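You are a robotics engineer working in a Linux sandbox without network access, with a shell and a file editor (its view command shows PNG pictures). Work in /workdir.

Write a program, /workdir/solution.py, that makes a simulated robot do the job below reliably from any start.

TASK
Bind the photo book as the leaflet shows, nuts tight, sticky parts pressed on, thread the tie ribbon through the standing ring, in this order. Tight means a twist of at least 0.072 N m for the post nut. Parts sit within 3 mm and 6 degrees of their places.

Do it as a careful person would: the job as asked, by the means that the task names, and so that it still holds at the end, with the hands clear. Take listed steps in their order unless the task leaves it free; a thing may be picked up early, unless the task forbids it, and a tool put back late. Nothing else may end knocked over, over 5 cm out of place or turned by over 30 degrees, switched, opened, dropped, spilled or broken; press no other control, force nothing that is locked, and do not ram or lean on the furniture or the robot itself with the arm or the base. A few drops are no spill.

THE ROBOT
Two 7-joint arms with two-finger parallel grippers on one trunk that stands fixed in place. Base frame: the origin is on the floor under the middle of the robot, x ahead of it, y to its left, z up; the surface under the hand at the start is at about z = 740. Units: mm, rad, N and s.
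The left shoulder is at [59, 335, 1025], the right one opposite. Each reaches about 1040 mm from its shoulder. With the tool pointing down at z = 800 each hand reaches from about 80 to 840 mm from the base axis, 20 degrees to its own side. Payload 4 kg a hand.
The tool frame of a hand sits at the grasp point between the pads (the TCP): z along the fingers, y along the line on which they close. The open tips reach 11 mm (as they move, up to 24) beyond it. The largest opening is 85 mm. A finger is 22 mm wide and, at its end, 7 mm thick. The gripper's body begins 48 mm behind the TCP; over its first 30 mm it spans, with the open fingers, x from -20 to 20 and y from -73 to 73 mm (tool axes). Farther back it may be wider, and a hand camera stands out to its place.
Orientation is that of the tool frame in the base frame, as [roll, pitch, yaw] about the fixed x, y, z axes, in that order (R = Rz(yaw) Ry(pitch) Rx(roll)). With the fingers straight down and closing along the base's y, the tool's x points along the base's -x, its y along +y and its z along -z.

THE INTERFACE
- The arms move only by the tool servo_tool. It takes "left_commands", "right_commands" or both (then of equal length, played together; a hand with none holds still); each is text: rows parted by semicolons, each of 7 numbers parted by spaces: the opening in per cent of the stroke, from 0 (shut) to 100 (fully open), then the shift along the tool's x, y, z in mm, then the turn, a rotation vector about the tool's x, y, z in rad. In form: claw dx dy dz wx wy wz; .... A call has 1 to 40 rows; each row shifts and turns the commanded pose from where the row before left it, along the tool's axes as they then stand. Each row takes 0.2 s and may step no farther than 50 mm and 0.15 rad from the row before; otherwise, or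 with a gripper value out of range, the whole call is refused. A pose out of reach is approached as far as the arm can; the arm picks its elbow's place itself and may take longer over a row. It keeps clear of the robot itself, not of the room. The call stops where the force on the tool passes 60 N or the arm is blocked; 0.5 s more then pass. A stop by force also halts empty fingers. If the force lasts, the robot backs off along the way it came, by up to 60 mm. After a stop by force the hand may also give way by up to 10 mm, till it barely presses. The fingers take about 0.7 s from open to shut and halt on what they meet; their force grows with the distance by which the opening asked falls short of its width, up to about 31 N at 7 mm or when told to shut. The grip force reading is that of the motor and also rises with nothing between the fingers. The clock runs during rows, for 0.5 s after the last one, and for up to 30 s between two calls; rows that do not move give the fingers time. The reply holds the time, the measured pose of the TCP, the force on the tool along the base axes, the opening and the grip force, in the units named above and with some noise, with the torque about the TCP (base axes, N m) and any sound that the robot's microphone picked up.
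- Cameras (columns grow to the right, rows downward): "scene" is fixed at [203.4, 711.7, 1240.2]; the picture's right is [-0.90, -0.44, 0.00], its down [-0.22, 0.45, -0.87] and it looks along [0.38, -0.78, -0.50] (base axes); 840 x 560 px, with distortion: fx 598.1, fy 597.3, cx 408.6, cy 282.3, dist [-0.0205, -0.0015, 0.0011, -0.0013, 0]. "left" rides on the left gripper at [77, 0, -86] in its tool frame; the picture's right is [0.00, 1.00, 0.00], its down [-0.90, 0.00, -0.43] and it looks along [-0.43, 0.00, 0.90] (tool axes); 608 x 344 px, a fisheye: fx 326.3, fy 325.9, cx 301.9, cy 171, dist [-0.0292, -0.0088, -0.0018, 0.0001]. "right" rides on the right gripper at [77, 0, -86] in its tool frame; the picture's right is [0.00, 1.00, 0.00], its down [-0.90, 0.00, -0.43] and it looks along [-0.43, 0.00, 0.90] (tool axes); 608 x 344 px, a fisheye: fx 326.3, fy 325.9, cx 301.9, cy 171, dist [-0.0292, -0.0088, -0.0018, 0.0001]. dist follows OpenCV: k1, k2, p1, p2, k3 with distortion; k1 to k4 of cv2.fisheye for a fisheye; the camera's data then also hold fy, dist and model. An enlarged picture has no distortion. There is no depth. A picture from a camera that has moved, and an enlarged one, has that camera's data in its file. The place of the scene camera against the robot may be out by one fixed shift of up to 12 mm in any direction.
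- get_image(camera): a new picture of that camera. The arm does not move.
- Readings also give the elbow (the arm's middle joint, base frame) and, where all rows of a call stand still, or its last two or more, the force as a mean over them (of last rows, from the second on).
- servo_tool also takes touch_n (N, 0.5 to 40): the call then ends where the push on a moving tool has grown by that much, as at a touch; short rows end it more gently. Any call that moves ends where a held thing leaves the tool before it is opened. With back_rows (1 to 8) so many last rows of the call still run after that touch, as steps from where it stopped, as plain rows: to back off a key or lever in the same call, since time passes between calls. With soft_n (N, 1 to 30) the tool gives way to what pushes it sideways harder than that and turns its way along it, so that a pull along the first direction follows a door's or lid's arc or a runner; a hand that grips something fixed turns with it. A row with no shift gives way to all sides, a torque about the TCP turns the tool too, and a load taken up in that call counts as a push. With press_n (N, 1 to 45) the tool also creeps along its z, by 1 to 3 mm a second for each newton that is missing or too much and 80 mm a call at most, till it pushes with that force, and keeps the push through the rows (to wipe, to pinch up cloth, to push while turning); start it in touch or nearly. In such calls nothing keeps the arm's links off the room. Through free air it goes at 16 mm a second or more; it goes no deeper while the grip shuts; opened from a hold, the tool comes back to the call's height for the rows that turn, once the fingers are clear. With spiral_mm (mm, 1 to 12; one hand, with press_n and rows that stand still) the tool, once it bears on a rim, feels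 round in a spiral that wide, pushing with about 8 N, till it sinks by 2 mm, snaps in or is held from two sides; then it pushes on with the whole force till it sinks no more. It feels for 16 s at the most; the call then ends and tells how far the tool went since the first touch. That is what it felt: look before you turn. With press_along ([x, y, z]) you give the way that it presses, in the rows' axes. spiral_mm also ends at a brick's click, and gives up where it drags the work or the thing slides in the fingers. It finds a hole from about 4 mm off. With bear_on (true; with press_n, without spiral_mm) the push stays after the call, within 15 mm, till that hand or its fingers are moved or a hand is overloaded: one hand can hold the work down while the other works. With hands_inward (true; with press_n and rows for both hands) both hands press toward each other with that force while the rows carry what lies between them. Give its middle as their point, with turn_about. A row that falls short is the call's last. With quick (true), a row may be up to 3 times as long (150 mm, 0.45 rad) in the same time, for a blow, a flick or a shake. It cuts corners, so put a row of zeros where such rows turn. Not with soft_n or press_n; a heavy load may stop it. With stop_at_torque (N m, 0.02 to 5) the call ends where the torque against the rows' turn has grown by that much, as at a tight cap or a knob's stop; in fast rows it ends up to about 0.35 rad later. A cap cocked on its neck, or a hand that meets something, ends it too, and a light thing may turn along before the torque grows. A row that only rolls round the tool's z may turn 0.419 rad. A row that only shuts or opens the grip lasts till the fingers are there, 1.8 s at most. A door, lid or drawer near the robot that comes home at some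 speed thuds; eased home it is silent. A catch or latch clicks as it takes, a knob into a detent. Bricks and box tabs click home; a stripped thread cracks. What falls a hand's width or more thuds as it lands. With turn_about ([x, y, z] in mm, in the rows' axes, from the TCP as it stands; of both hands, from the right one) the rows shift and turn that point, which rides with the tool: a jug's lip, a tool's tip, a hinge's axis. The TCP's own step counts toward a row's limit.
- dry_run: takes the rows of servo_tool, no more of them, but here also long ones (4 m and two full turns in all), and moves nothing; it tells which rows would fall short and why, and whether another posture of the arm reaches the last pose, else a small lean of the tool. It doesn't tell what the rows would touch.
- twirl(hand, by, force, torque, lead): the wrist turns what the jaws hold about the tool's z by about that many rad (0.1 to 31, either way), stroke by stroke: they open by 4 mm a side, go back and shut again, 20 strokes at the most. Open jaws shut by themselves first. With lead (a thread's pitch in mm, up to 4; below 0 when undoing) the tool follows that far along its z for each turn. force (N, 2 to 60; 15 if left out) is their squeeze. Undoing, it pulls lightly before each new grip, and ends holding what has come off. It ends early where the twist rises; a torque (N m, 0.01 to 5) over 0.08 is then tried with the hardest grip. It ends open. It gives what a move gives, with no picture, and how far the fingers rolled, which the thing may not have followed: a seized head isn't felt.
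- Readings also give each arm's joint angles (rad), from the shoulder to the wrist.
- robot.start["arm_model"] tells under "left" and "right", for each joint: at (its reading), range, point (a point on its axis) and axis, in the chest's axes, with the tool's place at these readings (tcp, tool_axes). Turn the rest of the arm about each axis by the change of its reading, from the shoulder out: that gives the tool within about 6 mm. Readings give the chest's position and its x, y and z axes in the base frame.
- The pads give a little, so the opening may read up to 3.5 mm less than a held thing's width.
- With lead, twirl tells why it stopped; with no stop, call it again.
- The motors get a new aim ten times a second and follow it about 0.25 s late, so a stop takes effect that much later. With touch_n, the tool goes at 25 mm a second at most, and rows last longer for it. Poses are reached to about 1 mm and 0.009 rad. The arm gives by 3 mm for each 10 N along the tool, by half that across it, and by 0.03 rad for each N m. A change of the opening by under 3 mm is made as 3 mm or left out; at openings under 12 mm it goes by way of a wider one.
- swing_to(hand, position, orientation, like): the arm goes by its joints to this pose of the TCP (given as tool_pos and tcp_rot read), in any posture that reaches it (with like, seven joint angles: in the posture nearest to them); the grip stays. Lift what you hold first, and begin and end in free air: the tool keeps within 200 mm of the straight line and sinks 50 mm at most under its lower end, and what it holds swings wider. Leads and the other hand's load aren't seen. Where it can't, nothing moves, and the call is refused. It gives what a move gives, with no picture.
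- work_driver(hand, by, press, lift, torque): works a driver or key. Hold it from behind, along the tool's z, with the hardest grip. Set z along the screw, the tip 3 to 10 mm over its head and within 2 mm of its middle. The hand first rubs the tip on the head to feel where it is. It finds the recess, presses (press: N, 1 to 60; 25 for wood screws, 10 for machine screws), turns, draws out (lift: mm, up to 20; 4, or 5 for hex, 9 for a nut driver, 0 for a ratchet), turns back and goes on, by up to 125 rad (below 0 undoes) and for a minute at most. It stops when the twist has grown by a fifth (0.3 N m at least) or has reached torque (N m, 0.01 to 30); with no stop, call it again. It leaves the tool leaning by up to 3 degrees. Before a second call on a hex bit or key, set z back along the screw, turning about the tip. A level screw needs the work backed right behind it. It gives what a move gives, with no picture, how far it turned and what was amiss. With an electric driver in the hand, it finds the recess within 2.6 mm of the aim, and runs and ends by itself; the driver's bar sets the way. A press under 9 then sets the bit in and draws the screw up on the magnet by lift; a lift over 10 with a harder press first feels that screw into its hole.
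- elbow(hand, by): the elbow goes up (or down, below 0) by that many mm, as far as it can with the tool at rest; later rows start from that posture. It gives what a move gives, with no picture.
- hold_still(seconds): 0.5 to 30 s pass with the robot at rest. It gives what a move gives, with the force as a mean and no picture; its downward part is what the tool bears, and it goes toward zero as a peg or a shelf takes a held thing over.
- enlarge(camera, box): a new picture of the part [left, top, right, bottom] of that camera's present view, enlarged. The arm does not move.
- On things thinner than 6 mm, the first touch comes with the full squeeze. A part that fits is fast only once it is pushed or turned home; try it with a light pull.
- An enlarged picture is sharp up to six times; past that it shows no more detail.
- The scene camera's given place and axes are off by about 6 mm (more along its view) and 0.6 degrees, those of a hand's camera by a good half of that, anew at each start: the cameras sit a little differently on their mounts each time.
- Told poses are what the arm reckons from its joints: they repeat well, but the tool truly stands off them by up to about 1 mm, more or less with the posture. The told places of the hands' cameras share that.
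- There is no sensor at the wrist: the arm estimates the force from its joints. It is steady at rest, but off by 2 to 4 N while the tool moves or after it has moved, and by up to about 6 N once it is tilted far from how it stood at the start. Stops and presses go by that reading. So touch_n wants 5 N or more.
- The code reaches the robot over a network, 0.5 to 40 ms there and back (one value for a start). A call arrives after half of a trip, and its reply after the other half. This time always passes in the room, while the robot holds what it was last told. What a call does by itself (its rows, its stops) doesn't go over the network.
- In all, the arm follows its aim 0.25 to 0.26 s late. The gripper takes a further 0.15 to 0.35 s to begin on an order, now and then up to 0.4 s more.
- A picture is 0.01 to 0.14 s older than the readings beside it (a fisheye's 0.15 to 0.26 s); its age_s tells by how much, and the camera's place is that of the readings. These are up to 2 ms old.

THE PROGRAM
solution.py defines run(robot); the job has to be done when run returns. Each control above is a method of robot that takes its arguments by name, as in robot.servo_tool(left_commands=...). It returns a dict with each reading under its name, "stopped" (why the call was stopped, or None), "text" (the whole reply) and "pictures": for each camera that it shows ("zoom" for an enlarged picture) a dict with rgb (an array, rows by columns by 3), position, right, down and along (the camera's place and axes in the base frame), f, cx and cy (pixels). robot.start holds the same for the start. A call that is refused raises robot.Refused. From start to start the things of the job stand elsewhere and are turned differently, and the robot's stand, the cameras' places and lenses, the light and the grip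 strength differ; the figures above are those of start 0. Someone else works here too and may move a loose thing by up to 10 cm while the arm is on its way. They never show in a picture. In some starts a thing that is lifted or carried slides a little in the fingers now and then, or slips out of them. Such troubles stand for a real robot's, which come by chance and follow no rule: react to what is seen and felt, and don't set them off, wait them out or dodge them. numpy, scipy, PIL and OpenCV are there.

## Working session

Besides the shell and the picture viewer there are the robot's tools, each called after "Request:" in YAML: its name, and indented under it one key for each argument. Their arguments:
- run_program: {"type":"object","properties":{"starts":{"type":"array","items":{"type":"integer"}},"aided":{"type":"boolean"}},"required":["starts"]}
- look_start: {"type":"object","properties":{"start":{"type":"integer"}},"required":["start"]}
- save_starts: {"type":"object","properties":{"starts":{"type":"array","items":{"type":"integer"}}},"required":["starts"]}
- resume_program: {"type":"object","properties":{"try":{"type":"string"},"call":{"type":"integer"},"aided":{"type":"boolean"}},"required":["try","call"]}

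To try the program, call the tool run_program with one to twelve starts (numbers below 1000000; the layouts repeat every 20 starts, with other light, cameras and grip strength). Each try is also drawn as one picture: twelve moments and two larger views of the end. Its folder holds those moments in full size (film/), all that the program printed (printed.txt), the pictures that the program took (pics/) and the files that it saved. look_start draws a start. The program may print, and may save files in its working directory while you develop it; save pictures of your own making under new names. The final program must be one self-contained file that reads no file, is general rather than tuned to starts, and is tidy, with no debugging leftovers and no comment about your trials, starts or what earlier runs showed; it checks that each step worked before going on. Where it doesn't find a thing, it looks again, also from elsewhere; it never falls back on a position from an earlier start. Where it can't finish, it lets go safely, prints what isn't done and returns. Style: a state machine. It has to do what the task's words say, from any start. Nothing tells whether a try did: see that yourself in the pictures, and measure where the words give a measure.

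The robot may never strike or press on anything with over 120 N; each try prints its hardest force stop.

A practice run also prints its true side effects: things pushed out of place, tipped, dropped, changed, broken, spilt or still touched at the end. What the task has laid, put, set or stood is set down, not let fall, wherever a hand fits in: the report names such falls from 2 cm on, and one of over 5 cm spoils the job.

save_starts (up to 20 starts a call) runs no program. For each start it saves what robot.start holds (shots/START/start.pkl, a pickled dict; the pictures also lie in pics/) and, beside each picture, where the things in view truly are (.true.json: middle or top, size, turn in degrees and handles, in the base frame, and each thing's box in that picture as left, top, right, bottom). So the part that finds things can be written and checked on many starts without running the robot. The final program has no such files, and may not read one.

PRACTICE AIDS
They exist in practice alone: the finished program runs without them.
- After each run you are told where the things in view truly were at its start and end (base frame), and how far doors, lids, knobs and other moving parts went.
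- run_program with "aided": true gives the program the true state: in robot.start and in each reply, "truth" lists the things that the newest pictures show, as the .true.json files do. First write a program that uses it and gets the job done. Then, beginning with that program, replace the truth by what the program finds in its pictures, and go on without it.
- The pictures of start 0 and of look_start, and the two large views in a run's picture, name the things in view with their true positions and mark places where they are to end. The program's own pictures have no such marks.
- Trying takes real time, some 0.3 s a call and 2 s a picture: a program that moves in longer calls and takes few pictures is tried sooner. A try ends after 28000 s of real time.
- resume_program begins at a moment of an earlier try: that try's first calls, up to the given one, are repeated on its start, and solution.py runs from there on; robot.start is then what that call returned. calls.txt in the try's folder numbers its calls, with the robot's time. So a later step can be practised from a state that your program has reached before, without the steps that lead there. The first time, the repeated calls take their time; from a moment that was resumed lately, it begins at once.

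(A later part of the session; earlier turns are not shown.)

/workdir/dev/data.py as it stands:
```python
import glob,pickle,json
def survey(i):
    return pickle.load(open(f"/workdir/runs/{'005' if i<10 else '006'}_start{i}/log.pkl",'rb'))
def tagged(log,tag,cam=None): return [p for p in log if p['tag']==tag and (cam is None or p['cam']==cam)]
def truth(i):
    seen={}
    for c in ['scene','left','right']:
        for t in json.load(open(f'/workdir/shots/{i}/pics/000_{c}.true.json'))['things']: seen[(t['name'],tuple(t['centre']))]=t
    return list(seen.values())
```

```bash
cd /workdir; cat src/a_geometry.py src/b_robot.py
```

```text
"""Binds the photo book as its leaflet shows and threads the tie ribbon through the standing ring.

Lengths are in mm, angles in rad and forces in N. A pose is a 4 x 4 matrix in the base frame.
"""
import itertools
import math

import cv2
import numpy as np
from scipy import ndimage, optimize
from scipy.spatial.transform import Rotation

TABLE = 740.0
UP = np.array([0.0, 0.0, 1.0])


# ---------------------------------------------------------------- poses

def unit(vector):
    return vector / np.linalg.norm(vector, axis=-1, keepdims=True)


def pose_of(axes, origin):
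    pose = np.eye(4)
    pose[:3, :3], pose[:3, 3] = axes, origin
    return pose


def shift(x, y, z):
    return pose_of(np.eye(3), (x, y, z))


def turn(x, y, z):
    return pose_of(Rotation.from_rotvec((x, y, z)).as_matrix(), 0)


def nudge(six):
    """The pose for a shift and a rotation vector."""
    return pose_of(Rotation.from_rotvec(six[3:]).as_matrix(), six[:3])


def level(x, y, z, yaw=0.0):
    return shift(x, y, z) @ turn(0, 0, yaw)


def inverse(pose):
    return pose_of(pose[:3, :3].T, -pose[:3, :3].T @ pose[:3, 3])


def apply(pose, points):
    return np.asarray(points, float) @ pose[:3, :3].T + pose[:3, 3]


def place(pose):
    return pose[:3, 3].copy()


def heading(pose):
    return math.atan2(pose[1, 0], pose[0, 0])


def tilt(pose):
    return math.acos(min(1.0, abs(pose[2, 2])))


def wrap(angle, period=2 * math.pi):
    return (angle + period / 2) % period - period / 2


def gap(a, b):
    """The level distance between two points."""
    return math.hypot(a[0] - b[0], a[1] - b[1])


def rotation_between(start, end):
    """The rotation vector, in the base axes, that turns one pose into another."""
    return Rotation.from_matrix(end[:3, :3] @ start[:3, :3].T).as_rotvec()


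# ---------------------------------------------------------------- arms and cameras

FINGERS_DOWN = turn(0, math.pi, 0)
CAMERA = shift(77, 0, -86) @ turn(0, -math.atan2(0.43, 0.90), 0) @ turn(0, 0, math.pi / 2)
FISHEYE_SIZE = np.array([608, 344])
FISHEYE_FOCUS = 326.0
FULL_OPENING = 85.0
UPPER_ARM, FOREARM, WRIST_BEHIND_TOOL = 420.8, 314.3, 310.0
EASY_REACH = 715.0
TRAVEL_HEIGHT = 920.0
WALL_CLEARANCE = 85.0


class Trouble(Exception):
    """A step has not worked."""


def tip_reach(width):
    """How far the finger tips reach beyond the tool's origin at an opening."""
    return math.sqrt(57.15 ** 2 - (width / 2 - 5.87) ** 2) - 32.84


def pinch(point, yaw, width, lean=0.0):
    """The tool pose with the finger tips' lowest corner level with a point.

    At yaw 0 the jaws close along y and the camera is on the -x side. A lean turns the tool about
    the closing line, and a positive one lifts the camera.
    """
    corner = 11 * abs(math.sin(lean))
    return (level(*point, yaw) @ shift(-np.sign(lean) * min(corner, 3.0) * 2, 0, corner) @ FINGERS_DOWN
            @ turn(0, lean, 0) @ shift(0, 0, -tip_reach(width)))


def raised(pose, by):
    return shift(0, 0, by) @ pose


class View:
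    """An enlarged picture of a hand camera, with the means to relate it to the room."""

    def __init__(self, picture, arm):
        self.rgb = picture["rgb"].astype(np.float32)
        self.centre = np.array([picture["cx"], picture["cy"]])
        self.told_focus = picture["f"]
        left, _, right = np.linalg.svd(np.array([picture["right"], picture["down"], picture["along"]]).T)
        self.told = pose_of(left @ right, picture["position"])
        self.arm = arm
        self.tool = self.told @ inverse(CAMERA)

    @property
    def pose(self):
        return self.told @ self.arm.mount

    @property
    def focus(self):
        return self.told_focus * self.arm.zoom

    @property
    def eye(self):
        return place(self.pose)

    def project(self, points):
        local = apply(inverse(self.pose), points)
        return local[..., :2] / np.maximum(local[..., 2:], 1.0) * self.focus + self.centre

    def shows(self, points):
        pixels = self.project(points)
        return ((pixels > 1) & (pixels < np.array(self.rgb.shape[1::-1]) - 2)).all(-1)

    def sample(self, points, layer=None):
        """The picture's colours, or the values of a layer of its size, at a grid of points."""
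        pixels = self.project(points).astype(np.float32)
        return cv2.remap(self.rgb if layer is None else layer, pixels[..., 0], pixels[..., 1], cv2.INTER_LINEAR)

    def rays(self, pixels):
        flat = (np.asarray(pixels, float) - self.centre) / self.focus
        return unit(np.concatenate([flat, np.ones_like(flat[..., :1])], -1)) @ self.pose[:3, :3].T

    def on_plane(self, pixels, z):
        rays = self.rays(pixels)
        return self.eye + rays * ((z - self.eye[2]) / rays[..., 2:])


class Chain:
    """The joints of an arm."""

    def __init__(self, model, chest):
        self.at, self.axes = np.array(model["at"]), np.array(model["axis"])
        self.points = np.array(model["point"]) + chest
        self.home = pose_of(np.array(model["tool_axes"]).T, np.array(model["tcp"]) + chest)
        self.limits = np.array(model["range"]).T + [[0.15], [-0.12]]
        self.shoulder = self.points[1]

    def forward(self, angles):
        """The tool's pose and the places of the joints."""
        pose, joints = np.eye(4), []
        for point, axis, angle in zip(self.points, self.axes, angles - self.at):
            axes = cv2.Rodrigues(axis * angle)[0]
            pose = pose @ pose_of(axes, point - axes @ point)
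            joints.append(apply(pose, point))
        return pose @ self.home, np.array(joints)

    def reach(self, pose):
        """How far the wrist is from the shoulder."""
        return np.linalg.norm(apply(pose, (0, 0, -WRIST_BEHIND_TOOL)) - self.shoulder)

    def solve(self, target):
        """Joint angles for a tool pose, with the elbow as high as it can be, or None."""
        def misses(angles):
            pose, excess = self.forward(angles)[0], angles - np.clip(angles, *self.limits)
            return np.r_[angles[2], place(pose) - place(target), 100 * (pose - target)[:3, :3].ravel(), 100 * excess]

        wrist = apply(target, (0, 0, -WRIST_BEHIND_TOOL)) - self.shoulder
        bearing = math.atan2(wrist[1], wrist[0]) * self.axes[0, 2]
        bend = math.acos(np.clip((wrist @ wrist - UPPER_ARM ** 2 - FOREARM ** 2) / (2 * UPPER_ARM * FOREARM), -1, 0.98))
        lift = math.acos(unit(wrist)[2]) - math.atan2(FOREARM * math.sin(bend), UPPER_ARM + FOREARM * math.cos(bend))
        guesses = [np.array([bearing, lift, 0, bend, twist, 1.0, roll])
                   for twist in (-2.2, -1.1, 0, 1.1, 2.2) for roll in (-2.4, -0.8, 0.8, 2.4)]
        for guess in sorted(guesses, key=lambda angles: np.linalg.norm(misses(angles)))[:3]:
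            found = optimize.least_squares(misses, guess, method="lm", max_nfev=200, ftol=1e-4, x_scale=1.0)
            if np.linalg.norm(found.fun[1:]) < 0.5 and abs(found.x[2]) < 0.9:
                return found.x
        return None


class Link:
    """The robot together with its latest readings."""

    def __init__(self, robot):
        self.robot, self.readings = robot, robot.start

    def call(self, control, **arguments):
        try:
            reply = getattr(self.robot, control)(**arguments)
        except self.robot.Refused as refusal:
            raise Trouble(f"{control} was refused: {refusal}") from refusal
        if "left_tool_pos" in reply:
            self.readings = reply
        return reply


class Arm:
    """One arm with its gripper and its camera."""

    def __init__(self, link, side):
        self.link, self.side = link, side
        self.sign = 1 if side == "left" else -1
        self.opening = FULL_OPENING
        self.mount, self.zoom = np.eye(4), 1.0
        self.aim, self.averaged = None, 0
        self.chain = Chain(link.readings["arm_model"][side], link.readings["chest position"])
        self.wall = -math.inf

    def reading(self, name):
        return self.link.readings[f"{self.side}_{name}"]

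    @property
    def pose(self):
        return pose_of(Rotation.from_euler("xyz", self.reading("tcp_rot")).as_matrix(), self.reading("tool_pos"))

    @property
    def width(self):
        return self.reading("gripper_width")

    def posture(self, pose):
        """Joint angles for a tool pose that keep the arm off the wall on the right, or None."""
        angles = self.chain.solve(pose) if self.chain.reach(pose) < UPPER_ARM + FOREARM else None
        if angles is None or self.chain.forward(angles)[1][:, 1].min() < self.wall + WALL_CLEARANCE:
            return None
        return angles

    def overhead(self, pose, height=TRAVEL_HEIGHT):
        """A pose raised to a height, and drawn toward the shoulder if it is hard to reach there."""
        pose = raised(pose, max(0, height - pose[2, 3]))
        inward = unit((self.chain.shoulder - place(pose)) * (1, 1, 0))
        while self.chain.reach(pose) > EASY_REACH:
            pose = shift(*(3 * inward)) @ pose
        return pose

    def can_work(self, *poses):
        """Whether the arm can come down to the first of the poses and take up all of them."""
        return all(self.posture(pose) is not None for pose in (*poses, self.overhead(poses[0])))

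    def rows(self, targets, pace, swivel=0.14):
        """Rows that lead from the pose now aimed at straight through the targets."""
        rows, start = [], self.pose if self.aim is None else self.aim
        for target in targets:
            step, rotation = place(target) - place(start), start[:3, :3].T @ rotation_between(start, target)
            count = max(1, math.ceil(max(np.linalg.norm(step) / pace, np.linalg.norm(rotation) / swivel)))
            for done in range(count):
                axes = start[:3, :3] @ Rotation.from_rotvec(rotation * done / count).as_matrix()
                rows.append([*(axes.T @ step / count), *(rotation / count)])
            start = target
        return rows

    def commands(self, rows):
        claw = 100 * self.opening / FULL_OPENING
        return {f"{self.side}_commands": ";".join(" ".join(f"{v:.4f}" for v in (claw, *row)) for row in rows)}

    def play(self, rows, **options):
        for first in range(0, len(rows), 40):
            reply = self.link.call("servo_tool", **self.commands(rows[first:first + 40]), **options)
            if reply["stopped"]:
                break
        return reply

    def go(self, *targets, pace=40.0, **options):
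        """Moves through the targets and tells whether it got to the last one without a stop.

        Rows count from the pose that the arm aims at, which it misses by a little each time. So
        that aim is kept track of, and averaged with the readings.
        """
        stopped = self.play(self.rows(targets, pace) + [[0] * 6], **options)["stopped"]
        miss = np.r_[place(self.pose) - place(targets[-1]), rotation_between(targets[-1], self.pose)]
        if stopped or np.linalg.norm(miss[:3]) > 1.5:
            self.forget_aim()
        else:
            self.averaged = min(self.averaged + 1, 10)
            self.aim = shift(*place(targets[-1])) @ nudge(miss / self.averaged) @ pose_of(targets[-1][:3, :3], 0)
        return not stopped

    def forget_aim(self):
        self.aim, self.averaged = None, 0

    def wait(self, rows=2, **options):
        return self.play([[0] * 6] * rows, **options)

    def move(self, *targets, pace=40.0):
        """Moves through free air."""
        if not self.go(*targets, pace=pace):
            raise Trouble(f"the {self.side} arm was stopped on its way")
        if np.linalg.norm(place(targets[-1]) - place(self.pose)) > 5:
            raise Trouble(f"the {self.side} arm does not reach its goal")

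    def travel(self, target):
        """Goes up, swings over to above a pose, and comes down to it."""
        above = self.overhead(target)
        angles = self.posture(above)
        if angles is None:
            raise Trouble(f"the {self.side} arm cannot take up a pose")
        if self.pose[2, 3] < TRAVEL_HEIGHT - 5:
            self.move(self.overhead(self.pose))
        if abs(angles - self.reading("joint angles")).max() > 0.3:
            self.forget_aim()
            self.link.call("swing_to", hand=self.side, position=list(place(above)), like=list(angles),
                           orientation=list(Rotation.from_matrix(above[:3, :3]).as_euler("xyz")))
        self.move(above, target)

    def jaws(self, opening):
        self.opening = float(np.clip(opening, 0, FULL_OPENING))
        self.wait(1)
        self.wait(2)

    def viewpoint(self, point, distance, yaw, slope=math.pi / 2):
        """The tool pose from which the camera looks at a point, down the given slope."""
        return (level(*point, yaw) @ turn(0, slope + math.pi / 2, 0) @ turn(0, 0, math.pi / 2)
                @ shift(0, 0, -distance) @ inverse(CAMERA))

    def look(self, point, radius):
        """An enlarged picture of what lies within a radius of a point."""
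        local = apply(inverse(self.pose @ CAMERA @ self.mount), point)
        aside = np.linalg.norm(local[:2]) + 1e-9
        middle = FISHEYE_SIZE / 2 + FISHEYE_FOCUS * math.atan2(aside, local[2]) * local[:2] / aside
        half = np.clip(FISHEYE_FOCUS * math.atan2(radius, np.linalg.norm(local)), 45, FISHEYE_SIZE[1] / 2)
        middle = np.clip(middle, half, FISHEYE_SIZE - half)
        box = [int(v) for v in (*(middle - half), *(middle + half))]
        return View(self.link.call("enlarge", camera=self.side, box=box)["pictures"]["zoom"], self)
```

```bash
cd /workdir; cat src/c_measure.py src/d_parts.py
```

```text
# ---------------------------------------------------------------- measuring in pictures

HOLE_RADIUS = 3.1
HOLE_SPACING = 38.0
RACK_TOP = 756.5


def around(count):
    """Evenly spread level directions."""
    angles = np.linspace(0, 2 * math.pi, count, endpoint=False)
    return np.stack([np.cos(angles), np.sin(angles), np.zeros(count)], 1)


def grid_on(plane, half, step):
    """A square grid of points in the x-y plane of a pose."""
    ticks = np.arange(-half, half + step / 2, step)
    return apply(plane, np.stack(np.meshgrid(ticks, ticks, [0.0], indexing="ij"), -1)[:, :, 0])


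def peaks(strength, offsets, favour=1.0):
    """For each row, where between the offsets its most favoured peak lies, and how high that is."""
    summits = strength * (strength == ndimage.maximum_filter1d(strength, 3, axis=1))
    rows, best = np.arange(len(strength)), (summits * favour)[:, 1:-1].argmax(1) + 1
    before, top, after = (strength[rows, best + k] for k in (-1, 0, 1))
    between = np.clip(0.5 * (after - before) / np.maximum(2 * top - before - after, 1e-6), -1, 1)
    return offsets[best] + between * (offsets[1] - offsets[0]), top


def robust_solve(matrix, wanted, scale, prior=1e-3):
    """Least squares that gives little weight to rows that miss by much more than the scale."""
    weights = np.ones(len(wanted))
    for widening in (4, 2, 1, 1, 1):
        weighted = matrix.T * weights
        solution = np.linalg.solve(weighted @ matrix + np.eye(matrix.shape[1]) * prior, weighted @ wanted)
        misses = wanted - matrix @ solution
        weights = 1 / (1 + (misses / (scale * widening)) ** 2) ** 2
    return solution, misses


def fit_hole(view, plane):
    """The middle of the hole that lies near the origin of a plane, or None."""
    spokes, radii = around(40), np.arange(1.4, 5.2, 0.08)
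    for _ in range(3):
        colours = view.sample(apply(plane, radii[None, :, None] * spokes[:, None]))
        face = np.median(colours[:, -8:].reshape(-1, 3), 0)
        unlike = np.minimum(np.linalg.norm(colours - face, axis=2), 0.45 * np.linalg.norm(face))
        brink, _ = peaks(-ndimage.gaussian_filter1d(unlike, 2, axis=1, order=1, mode="nearest"), radii)
        (x, y, radius), misses = robust_solve(np.c_[spokes[:, :2], np.ones(len(spokes))], brink, 0.15)
        plane = plane @ shift(x, y, 0)
    round_enough = abs(radius - HOLE_RADIUS) < 0.5 and np.mean(abs(misses) < 0.2) > 0.7
    return place(plane) if round_enough else None


def find_holes(view, plane, half):
    """The middles of the binding holes in a square of a plane."""
    step = 0.7
    points = grid_on(plane, half, step)
    picture = np.log(cv2.GaussianBlur(view.sample(points), (0, 0), 0.8) + 15)

    def at_radius(radius, count):
        return [np.roll(picture, np.round(spoke[:2] * radius / step).astype(int), (0, 1)) for spoke in around(count)]

    def distance(a, b):
        return cv2.transform(cv2.absdiff(a, b), np.ones((1, 3)))

    border = at_radius(4.9, 10)
    face = sum(border) / len(border)
    score = (np.min([distance(inner, face) for inner in at_radius(1.9, 6)], 0)
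             - np.max([distance(outer, face) for outer in border], 0))
    spots = (score > 0.25) & (score == cv2.dilate(score, np.ones((9, 9), np.uint8)))
    holes = [fit_hole(view, pose_of(plane[:3, :3], point)) for point in points[spots]]
    return [hole for hole in holes if hole is not None]


def hole_pairs(holes, within=1.2):
    return [(a, b) for a, b in itertools.combinations(range(len(holes)), 2)
            if abs(np.linalg.norm(holes[a] - holes[b]) - HOLE_SPACING) < within]


def calibrate(arm, views, middle):
    """Finds how a camera really sits on its hand, from the same holes seen from several sides."""
    holes, sightings = [], []
    for index, view in enumerate(views):
        found = find_holes(view, level(*middle[:2], RACK_TOP), 170)
        for hole in (found[k] for k in set(itertools.chain(*hole_pairs(found, 2.5)))):
            same = [k for k, known in enumerate(holes) if gap(hole, known) < 15]
            if not same:
                holes.append(hole)
            sightings.append((index, same[0] if same else len(holes) - 1, *view.project(hole)))
    sightings = np.array(sightings).reshape(-1, 4)
    counts = np.bincount(sightings[:, 1].astype(int), minlength=len(holes))
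    sightings = sightings[counts[sightings[:, 1].astype(int)] >= 3]
    if len(sightings) < 16:
        raise Trouble(f"the {arm.side} camera sees too few holes to measure itself by")
    in_view, of_hole = sightings[:, :2].astype(int).T
    pairs = np.array([pair for pair in hole_pairs(holes, 2.5) if counts[list(pair)].min() >= 3], int).reshape(-1, 2)
    expected = np.array([4, 4, 6, 0.008, 0.008, 0.008, 0.004, 0.7])

    def misses(unknowns):
        mount = unknowns * expected
        arm.mount, arm.zoom = nudge(mount[:6]), 1 + mount[6]
        points = np.concatenate([view.on_plane(sightings[in_view == k, 2:], RACK_TOP + mount[7])[:, :2]
                                 for k, view in enumerate(views)])
        means = np.stack([np.bincount(of_hole, points[:, k], len(holes)) for k in (0, 1)], 1) / counts[:, None]
        spacings = np.linalg.norm(means[pairs[:, 0]] - means[pairs[:, 1]], axis=1)
        return np.r_[(points - means[of_hole]).ravel() / 0.15, (spacings - HOLE_SPACING) / 0.03, unknowns]

    solution = optimize.least_squares(misses, np.zeros(8), loss="soft_l1", diff_step=None).x
    if np.median(abs(misses(solution))) > 2:
        arm.mount, arm.zoom = np.eye(4), 1.0
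        raise Trouble(f"the pictures of the {arm.side} camera do not agree")
    return solution * expected, np.sqrt(np.mean(misses(solution)[:2 * len(sightings)] ** 2)) * 0.15, len(sightings), len(pairs)


# An edge is a row of: a point, the way to search across it, its own direction, the depth of the
# side face below it, and how far it lies from other edges that could be mistaken for it.

def edge_rows(points, across, along, depth=0.0, room=99.0):
    count = len(points)
    return np.c_[points, np.broadcast_to(across, (count, 3)), np.broadcast_to(along, (count, 3)),
                 np.broadcast_to(depth, count), np.broadcast_to(room, count)]


def polygon(corners, z, depth, step=2.0, room=99.0):
    """The edges along an anticlockwise outline of a top face."""
    corners = np.c_[np.array(corners, float), np.full(len(corners), z)]
    sides = []
    for start, end in zip(corners, np.roll(corners, -1, 0)):
        count, along = max(1, round(np.linalg.norm(end - start) / step)), unit(end - start)
        points = start + np.outer((np.arange(count) + 0.5) / count, end - start)
        sides.append(edge_rows(points, np.cross(along, UP), along, depth, room))
    return np.concatenate(sides)


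def rectangle(length, width, z, depth, step=2.0, middle=(0, 0), room=99.0):
    corners = np.array([(1, 1), (-1, 1), (-1, -1), (1, -1)]) * (length / 2, width / 2) + middle
    return polygon(corners, z, depth, step, room)


def circle(middle, radius, inward=False, count=24, room=99.0):
    spokes = around(count)
    return edge_rows(middle + radius * spokes, -spokes if inward else spokes, np.cross(UP, spokes), 0, room)


def cylinder_sides(eye, foot, radius, heights):
    """The two lines in which an upright cylinder shows against what is behind it, searched from outside."""
    sideways = unit(np.cross(UP, eye - foot))
    return np.concatenate([edge_rows(foot + sign * radius * sideways + np.outer(heights, UP), -sign * sideways, UP)
                           for sign in (1, -1)])


def edge_sightings(view, edges, pose, reach):
    """Searches across edges for the first change of colour.

    Each find gives a row: how a shift and a turn of the pose move the edge in the picture, how far
    it has to move, and the contrast.
    """
    if callable(edges):
        edges = edges(apply(inverse(pose), view.eye))
    points, across = apply(pose, edges[:, :3]), edges[:, 3:6] @ pose[:3, :3].T
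    sight = view.eye - points
    side_seen = edges[:, 9] * (sight * across).sum(1) / np.maximum(sight @ pose[:3, 2], 1)
    usable = (view.shows(points + reach * across) & view.shows(points - reach * across)
              & (side_seen < 0.4) & (reach <= edges[:, 10]))
    if not usable.any():
        return np.zeros((0, 8))
    edges, points, across = edges[usable], points[usable], across[usable]
    along, offsets = edges[:, 6:9] @ pose[:3, :3].T, np.linspace(-reach, reach, 41)
    lines = points[:, None] + offsets[None, :, None] * across[:, None]
    colours = sum(view.sample(lines + k * along[:, None]) for k in (-0.25, 0, 0.25)) / 3
    blur = max(1.0, np.linalg.norm(sight, axis=1).mean() / view.focus / (offsets[1] - offsets[0]))
    slopes = ndimage.gaussian_filter1d(colours, blur, axis=1, order=1, mode="nearest") * blur
    strength = np.linalg.norm(slopes - 0.5 * slopes.mean(2, keepdims=True), axis=2)
    strength *= 100 / (colours[:, :3].mean((1, 2))[:, None] + 30)
    crossed = np.cumsum(np.maximum(strength - 0.6, 0), 1) / blur
    found, contrast = peaks(strength, offsets, np.exp(-0.5 * (offsets / reach) ** 2 - crossed / 12))
    normals = unit(np.cross(points + found[:, None] * across - view.eye, along))
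    local = normals @ pose[:3, :3]
    return np.c_[local, np.cross(edges[:, :3], local), ((view.eye - points) * normals).sum(1), contrast]


def leeway(x, y, z, roll, pitch, yaw):
    """How far a guessed pose may be off, in mm and degrees along its own axes."""
    return np.maximum([x, y, z, *np.radians([roll, pitch, yaw])], 1e-6)


LYING = leeway(10, 10, 0, 0, 0, 20)
LYING_AT_ANY_HEIGHT = leeway(10, 10, 5, 0, 0, 20)
ANY_WAY = leeway(10, 10, 5, 10, 10, 20)
BETWEEN_PADS = leeway(3, 0.5, 1, 0.5, 2, 0.3)


def fit_edges(views, edges, guess, freedom=LYING, reaches=(4, 2, 1)):
    """Moves a pose until the edges lie on those in the pictures. Also tells the share that then does."""
    pose, moved = guess, np.zeros(6)
    for reach in reaches:
        rows = np.concatenate([edge_sightings(view, edges, pose, reach) for view in views])
        clear = rows[rows[:, 7] > 1.0]
        if len(clear) < 8:
            return pose, 0.0
        moved, misses = robust_solve(clear[:, :6], clear[:, 6] + clear[:, :6] @ moved, 0.1 + reach / 6,
                                     (0.3 + reach / 5) ** 2 / freedom ** 2)
        pose = guess @ nudge(moved)
    return pose, np.sum(abs(misses) < 0.35) / len(rows)


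def variations(pose, **ranges):
    """All the poses that differ from one by the given shifts (x, y, z) and turns (roll, pitch, yaw)."""
    steps = np.array(list(itertools.product(*(ranges.get(name, [0]) for name in "x y z roll pitch yaw".split()))), float)
    poses = np.tile(np.eye(4), (len(steps), 1, 1))
    poses[:, :3, :3], poses[:, :3, 3] = Rotation.from_rotvec(steps[:, 3:]).as_matrix(), steps[:, :3]
    return pose @ poses


def span(half, step):
    return step * np.arange(-round(half / step), round(half / step) + 1)


def clearest(views, edges, poses, slack=0.4):
    """Of several poses, the one at which the edges show most clearly, give or take some slack."""
    scores = np.zeros(len(poses))
    for view in views:
        rows = edges(apply(inverse(poses[len(poses) // 2]), view.eye)) if callable(edges) else edges
        axes = poses[:, :3, :3].transpose(0, 2, 1)
        points, across = rows[:, :3] @ axes + poses[:, None, :3, 3], rows[:, 3:6] @ axes
        before, beyond = view.sample(points - slack * across), view.sample(points + slack * across)
        change = beyond - before
        contrast = np.linalg.norm(change - 0.5 * change.mean(2, keepdims=True), axis=2) / (before.mean(2) + beyond.mean(2) + 60)
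        scores += (contrast / (contrast + 0.06) * view.shows(points)).mean(1)
    return poses[scores.argmax()]


# ---------------------------------------------------------------- the parts

# A part's origin is the middle of its underside. Its x runs along the book from the posts to the
# tags. The jig's origin is that of the back cover lying in it.

SHEET = 2.5
POSTS = np.array([(-44, 19, 0), (-44, -19, 0)], float)
POST_TOP = 38.0
RACK = RACK_TOP - SHEET
JIG_HEIGHT = 790.0
JIG_FLOOR = -38.0
JIG_EDGES = rectangle(190, 210, JIG_FLOOR, 12, 4, (0, -40))


def holes_at(x):
    return np.concatenate([circle((x, y, SHEET), HOLE_RADIUS, inward=True) for y in (19, -19)])


def heart_corners():
    lobe = [(7.5 + 7.5 * math.cos(a), 5.5 + 7.5 * math.sin(a)) for a in np.radians(np.arange(-45, 166, 15))]
    return [(0, -13)] + lobe + [(-x, y) for x, y in reversed(lobe)]


def post_edges(lowest):
    """The edges of both posts from a height up, as seen from an eye."""
    heights = np.arange(max(lowest, POST_TOP - 16), POST_TOP - 1.4, 1.0)
    tips = [circle(post + POST_TOP * UP, 1.5, room=1.3) for post in POSTS]
    return lambda eye: np.concatenate(tips + [cylinder_sides(eye, post, 2.5, heights) for post in POSTS])


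TAG_CORNERS = [(35, 11), (26, 20), (-35, 20), (-35, -20), (26, -20), (35, -11)]
TAG_EDGES = np.r_[polygon(TAG_CORNERS, 1.5, 1.5), circle((24, 0, 1.8), 7, inward=True)]
GLUE_TAG_EDGES = np.r_[TAG_EDGES[TAG_EDGES[:, 0] > 9], rectangle(39.4, 36, 1.5, 0, middle=(-13.3, 0))]
COVER_EDGES = rectangle(108, 58, 3, 3)
PAGE_EDGES = np.r_[rectangle(108, 58, SHEET, SHEET), holes_at(-44)]
PAGE_EDGES[PAGE_EDGES[:, 0] > -32, 10] = 1.0
SPACER_EDGES = np.r_[rectangle(20, 58, SHEET, SHEET), holes_at(0)]
HEART_EDGES = polygon(heart_corners(), 4, 4, 1)
HOOP = shift(0, 0, 12) @ turn(math.pi / 2, 0, 0)


def moved(edges, pose):
    return np.c_[apply(pose, edges[:, :3]), edges[:, 3:6] @ pose[:3, :3].T, edges[:, 6:9] @ pose[:3, :3].T, edges[:, 9:]]


def ring_edges(eye):
    """The outline of the ring's base and the rims of the hoop's face that is turned toward an eye."""
    face = HOOP @ shift(0, 0, -1.25 * np.sign(eye[1]))
    rims = moved(np.r_[circle((0, 0, 0), 7, inward=True, room=1.3), circle((0, 0, 0), 9, room=1.3)], face)
    base = rectangle(22, 22, 2.5, 2.5, 1.5)
    return np.r_[base, rims[rims[:, 2] > 4]] if abs(unit(eye)[1]) > 0.25 else base




NUT_HEIGHT = 11.0
NUT_TOP_EDGES = np.r_[circle((0, 0, NUT_HEIGHT), 2.8, inward=True), circle((0, 0, NUT_HEIGHT), 6.7, room=1.2)]
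```

```bash
cd /workdir; cat dev/h.py dev/x0.py dev/x2.py dev/lib.py dev/vm.py
```

```text
import sys, pickle, time
np.set_printoptions(precision=2, suppress=True, linewidth=200)
LOG = []
_look = Arm.look
def look(self, point, radius, tag=""):
    v = _look(self, point, radius)
    LOG.append(dict(rgb=v.rgb.astype(np.uint8), f=v.told_focus, cx=v.centre[0], cy=v.centre[1], position=v.told[:3, 3], right=v.told[:3, 0], down=v.told[:3, 1], along=v.told[:3, 2],
                    cam=self.side, tag=tag or sys._getframe(1).f_code.co_name, mount=self.mount, zoom=self.zoom, width=self.width, point=np.array(point), marks=[]))
    v.log = LOG[-1]
    return v
Arm.look = look
_fit = fit_edges
def fit_edges(views, edges, pose, *a, **k):
    p, s = _fit(views, edges, pose, *a, **k)
    for v in views:
        if hasattr(v, "log"): v.log["marks"].append(v.project(apply(p, (edges(apply(inverse(p), v.eye)) if callable(edges) else edges)[:, :3])))
    return p, s
def show(p): return "%s rpy %s" % (place(p), np.degrees(Rotation.from_matrix(p[:3, :3]).as_euler("xyz")))
def state(a, what=""):
    r = a.link.readings
    print(what, a.side, "t", r["time_s"], place(a.pose), "F", a.reading("force"), "w", a.width, "g", a.reading("gripper_force"), r["stopped"], *[l for l in r["text"].split("\n") if "sound" in l or "heard" in l])
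def dev(f):
    def run(robot):
        sys.stdout = open("out.txt", "w")
        try: f(robot)
        except Exception:
            import traceback; traceback.print_exc(file=sys.stdout)
        finally:
            pickle.dump(LOG, open("log.pkl", "wb")); sys.stdout.flush()
    return run
_call = Link.call
def call(self, control, **k):
    r = _call(self, control, **k)
    if r.get("stopped"):
        side = "left" if "left_commands" in k or k.get("hand") == "left" else "right"
        print("   STOP", control, r["stopped"][:150], r.get(side + "_tool_pos"), r.get(side + "_force"), r.get(side + "_joint angles"))
    for l in r.get("text", "").split("\n"):
        if "sound" in l or "heard" in l or "microphone" in l: print("   SOUND", l[:200])
    return r
Link.call = call
def survey(arm, C):
    vs = []
    for yaw, el, d in ((0, 65, 330), (45, 80, 260), (90, 65, 260), (90, 90, 330), (135, 70, 260), (180, 80, 260)):
        arm.travel(arm.viewpoint(C, d, arm.sign * math.radians(yaw), math.radians(el))); arm.wait()
        vs.append(arm.look(C, 170))
    print(calibrate(arm, vs, C)); print(repr(arm.mount.round(5).tolist()), arm.zoom)
def over(arm, P, r, yaw, d=170):
    arm.travel(arm.viewpoint(P, d, yaw, math.radians(88))); arm.wait()
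    return arm.look(P, r)
def take(arm, pose, at, width, flip, below=2.5, lean=0.0, squeeze=None):
    grip = pinch(np.array(at) - (0, 0, below), math.pi if flip else 0, width, lean)
    arm.opening = width + 14
    arm.travel(raised(pose @ grip, 25)); arm.go(pose @ grip, pace=10); state(arm, "at grip")
    arm.jaws(0 if squeeze is None else width - squeeze); state(arm, "closed")
    hold = inverse(arm.pose) @ pose
    arm.go(raised(arm.pose, 30), pace=10); arm.wait(); state(arm, "lifted")
    return hold
def inhand(arm, hold, edges, at, r, v=None, free=BETWEEN_PADS):
    v = v or arm.look(apply(arm.pose @ hold, at), r)
    p, s = fit_edges([v], edges, v.tool @ hold, free, (3, 2, 1, 1))
    print("  in hand: share %.2f" % s, show(inverse(v.tool @ hold) @ p))
    return inverse(v.tool) @ p
def press(arm, P, yaw, force, width=0):
    arm.opening = width
    g = pinch(P, yaw, width)
    arm.travel(raised(g, 20)); arm.go(raised(g, 2), pace=6)
    r = arm.wait(10, press_n=force); arm.forget_aim(); state(arm, "pressed")
    arm.go(raised(g, 25), pace=10)
def posts(v, book, z):
    p = clearest([v], post_edges(z + 1), variations(book, x=span(5, 0.4), y=span(4, 0.4)))
    p, s = fit_edges([v], post_edges(z + 1), p, leeway(3, 3, 0.7, 0.5, 0, 1), (1.2, 1.2, 1.2))
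    print("  posts %.2f" % s, show(p @ shift(-44, 0, 38))); return p
def stack(arm, pose, edges, at, flip, book, x, z):
    hx = -44 - x
    yaw = heading(pose) + (math.pi if flip else 0)
    v = over(arm, place(pose), 70 if x == 0 else 45, yaw)
    p, s = fit_edges([v], edges, pose, LYING, (3, 2, 1)); print("part", show(p), s)
    hold = take(arm, p, (at, 0, 0), 58, flip, squeeze=6)
    hold = inhand(arm, hold, edges, (hx, 0, 0), 45)
    goal = book @ shift(x, 0, 0) @ inverse(hold)
    arm.travel(raised(goal, POST_TOP + 6) @ shift(28, 0, 0)); arm.wait()
    v = arm.look(apply(arm.pose @ hold, (hx, 0, 0)), 45); hold = inhand(arm, hold, edges, (hx, 0, 0), 45, v)
    book = posts(v, book, z); flat = level(*place(book), heading(book))
    goal = flat @ shift(x, 0, 0) @ inverse(hold)
    for h in (6, 4.5, 3, 1.5):
        arm.go(raised(goal, POST_TOP + h), pace=10); print("  err", place(arm.pose) - place(raised(goal, POST_TOP + h)), end="")
    print()
    arm.go(raised(goal, POST_TOP - 5), pace=1, touch_n=6); arm.wait(); state(arm, "on posts"); inhand(arm, hold, edges, (hx, 0, 0), 45)
    arm.go(raised(goal, max(z + 3.5, 12)), pace=4); state(arm, "down")
    arm.jaws(66); arm.go(raised(goal, POST_TOP + 25), pace=10)
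    v = over(arm, apply(book, (-44 if x else -20, 0, z)), 45 if x else 80, yaw, 150)
    p, s = fit_edges([v], edges, flat @ shift(x, 0, z), leeway(2, 2, 2, 2, 2, 2), (2, 1, 1)); print("  lies %.2f" % s, show(inverse(flat) @ p))
    return posts(v, book, z + 3)
def rest(arm): arm.travel(level(430, arm.sign * 330, 930, arm.sign * 1.57) @ FINGERS_DOWN)
def ribbon_ends(v, P):
    pts = grid_on(level(P[0], P[1], 740.5), 70, 0.4); c = v.sample(pts)
    m = ((c[..., 1] - c[..., 2]) / (c.sum(2) + 30) > 0.08) & (c[..., 1] > 0.85 * c[..., 0])
    n, lab = cv2.connectedComponents(m.astype(np.uint8)); out = []
    for k in range(1, n):
        q = pts[lab == k]
        if len(q) > 500:
            x0 = np.sort(q[:, 0])[5]; out.append((x0, [q[(q[:, 0] > x0 + a) & (q[:, 0] < x0 + a + 4), 1].mean() for a in (0, 15, 30)]))
    return out
def sideview(L, P, yaw=90, sl=25, r=45):
    L.travel(L.viewpoint(P, 260, math.radians(yaw), math.radians(sl))); L.wait(); return L.look(P, r)
@dev
def run(robot):
    link, L, R = resumed(robot); R.opening = 85; R.wall = -694
    L.move(raised(L.pose, 40) @ shift(40, 0, 0)); rest(L)
    P = np.array([765, -95, 740.])
    R.travel(R.viewpoint(P, 200, math.pi, math.radians(88))); R.wait(); v = R.look(P, 70)
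    ends = ribbon_ends(v, P); print(ends)
    x0, ys = min(ends, key=lambda e: e[0])
    lean = math.radians(20)
    def corner(p, lean): return level(*p, math.pi) @ FINGERS_DOWN @ turn(0, lean, 0) @ shift(11, 0, -tip_reach(2))
    p = np.array([x0 + 18, ys[1], 740.])
    g = corner(p, lean); print(show(g), apply(g, (-11, 0, 24)), apply(g, (11, 0, 24)), apply(g, (0, 0, -310)))
    R.opening = 14; R.travel(raised(g, 20)); R.go(raised(g, 3), pace=5); R.go(raised(g, -5), pace=1, touch_n=5); state(R, "touch"); print(apply(R.pose, (-11, 0, 24)))
    R.wait(4, press_n=8); R.opening = 0; R.wait(8, press_n=8); R.forget_aim(); state(R, "shut"); print(apply(R.pose, (-11, 0, 24)))
    R.go(raised(g, 30), pace=5); state(R, "up"); R.wait()
    R.go(raised(corner(p - (50, 0, 0), lean), 92), pace=10); state(R, "up")
    Q = p + (-50, 0, 92); sideview(L, Q, -85, 12, 30)
    for k in range(2): link.call("hold_still", seconds=10); L.look(Q, 30)
    for a in (15, 10, 5, 0, 20):
        R.go(raised(corner(p - (50, 0, 0), math.radians(a)), 92), pace=10); R.wait(); L.look(Q, 30)
import sys,os,pickle,glob,time; sys.path.insert(0,'/workdir/dev')
for f in sorted(glob.glob('/workdir/src/*.py')): exec(compile(open(f).read(),f,'exec'))
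from data import *; from view import sheet
np.set_printoptions(precision=2,suppress=True,linewidth=200)
def draw(view,items,scale=1):
    im=np.ascontiguousarray(np.clip(view.rgb,0,255).astype(np.uint8))
    if scale!=1: im=cv2.resize(im,None,fx=scale,fy=scale,interpolation=cv2.INTER_CUBIC)
    for pts,col in items:
        for u in view.project(np.array(pts).reshape(-1,3)):
            if np.all(np.abs(u)<5000): cv2.circle(im,tuple(int(round(x*8)) for x in (u+0.5)*scale-0.5),8,col,-1,cv2.LINE_AA,3)
    return im
def ortho(v,plane,half,step,grid=10):
    im=v.sample(grid_on(plane,half,step)); im=np.ascontiguousarray(im.transpose(1,0,2)[::-1].clip(0,255).astype(np.uint8))
    if grid:
        for k in np.arange(-(half//grid)*grid,half,grid):
            for l in np.arange(-(half//grid)*grid,half,grid):
                cv2.drawMarker(im,(int(round((k+half)/step)),im.shape[0]-1-int(round((l+half)/step))),(0,0,255) if k or l else (0,255,0),cv2.MARKER_CROSS,7)
    return im
class FakeLink:
    def __init__(s,i=5): s.readings=pickle.load(open(f'/workdir/shots/{i}/start.pkl','rb'))
_FL=FakeLink()
def arms(i):
    M=pickle.load(open('/workdir/tmp/mounts.pkl','rb')); out={}
    for h in ('left','right'):
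        a=Arm(_FL,h); a.mount,a.zoom=M[i,h]; out[h]=a
    return out
def views(i,tag,h):
    a=arms(i)[h]; return [View(p,a) for p in tagged(survey(i),tag,h)]
def runlog(r): return pickle.load(open(glob.glob(f"/workdir/runs/{r}*/log.pkl")[0],'rb'))
def lv(p):
    a=Arm(_FL,p['cam']); a.mount,a.zoom=p['mount'],p['zoom']; v=View(p,a); v.point=p['point']; v.width=p['width']; return v
def show(p): return "%s rpy %s" % (place(p), np.degrees(Rotation.from_matrix(p[:3, :3]).as_euler("xyz")))
"""vm.py RUN cols size idx|tag ... : pictures of a run's log with their fitted marks"""
import sys,glob,pickle; sys.path.insert(0,'/workdir/dev')
import numpy as np, cv2
from view import sheet
def marked(p):
    im=np.ascontiguousarray(p['rgb'])
    for m in p.get('marks',[])[-3:]:
        for u in m.reshape(-1,2):
            if np.all(np.abs(u)<5000): cv2.circle(im,tuple(int(round(x*8)) for x in u),8,(0,255,0),-1,cv2.LINE_AA,3)
    return im
if __name__=="__main__":
    ims=[];lab=[]
    for r in sys.argv[1].split(','):
        L=pickle.load(open(glob.glob(f"/workdir/runs/{r}*/log.pkl")[0],'rb')); ids=[]
        for a in sys.argv[4:]:
            if ':' in a: ids+=list(range(len(L)))[slice(*[int(x) if x else None for x in a.split(':')])]
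            elif a.lstrip('-').isdigit(): ids.append(int(a)%len(L))
            else: ids+=[i for i,p in enumerate(L) if p['tag']==a]
        for i in ids: ims.append(marked(L[i])); lab.append(f"{r} {i} {L[i]['tag']}")
    sheet(ims,'/workdir/tmp/a.png',int(sys.argv[2]),int(sys.argv[3]),lab)
```

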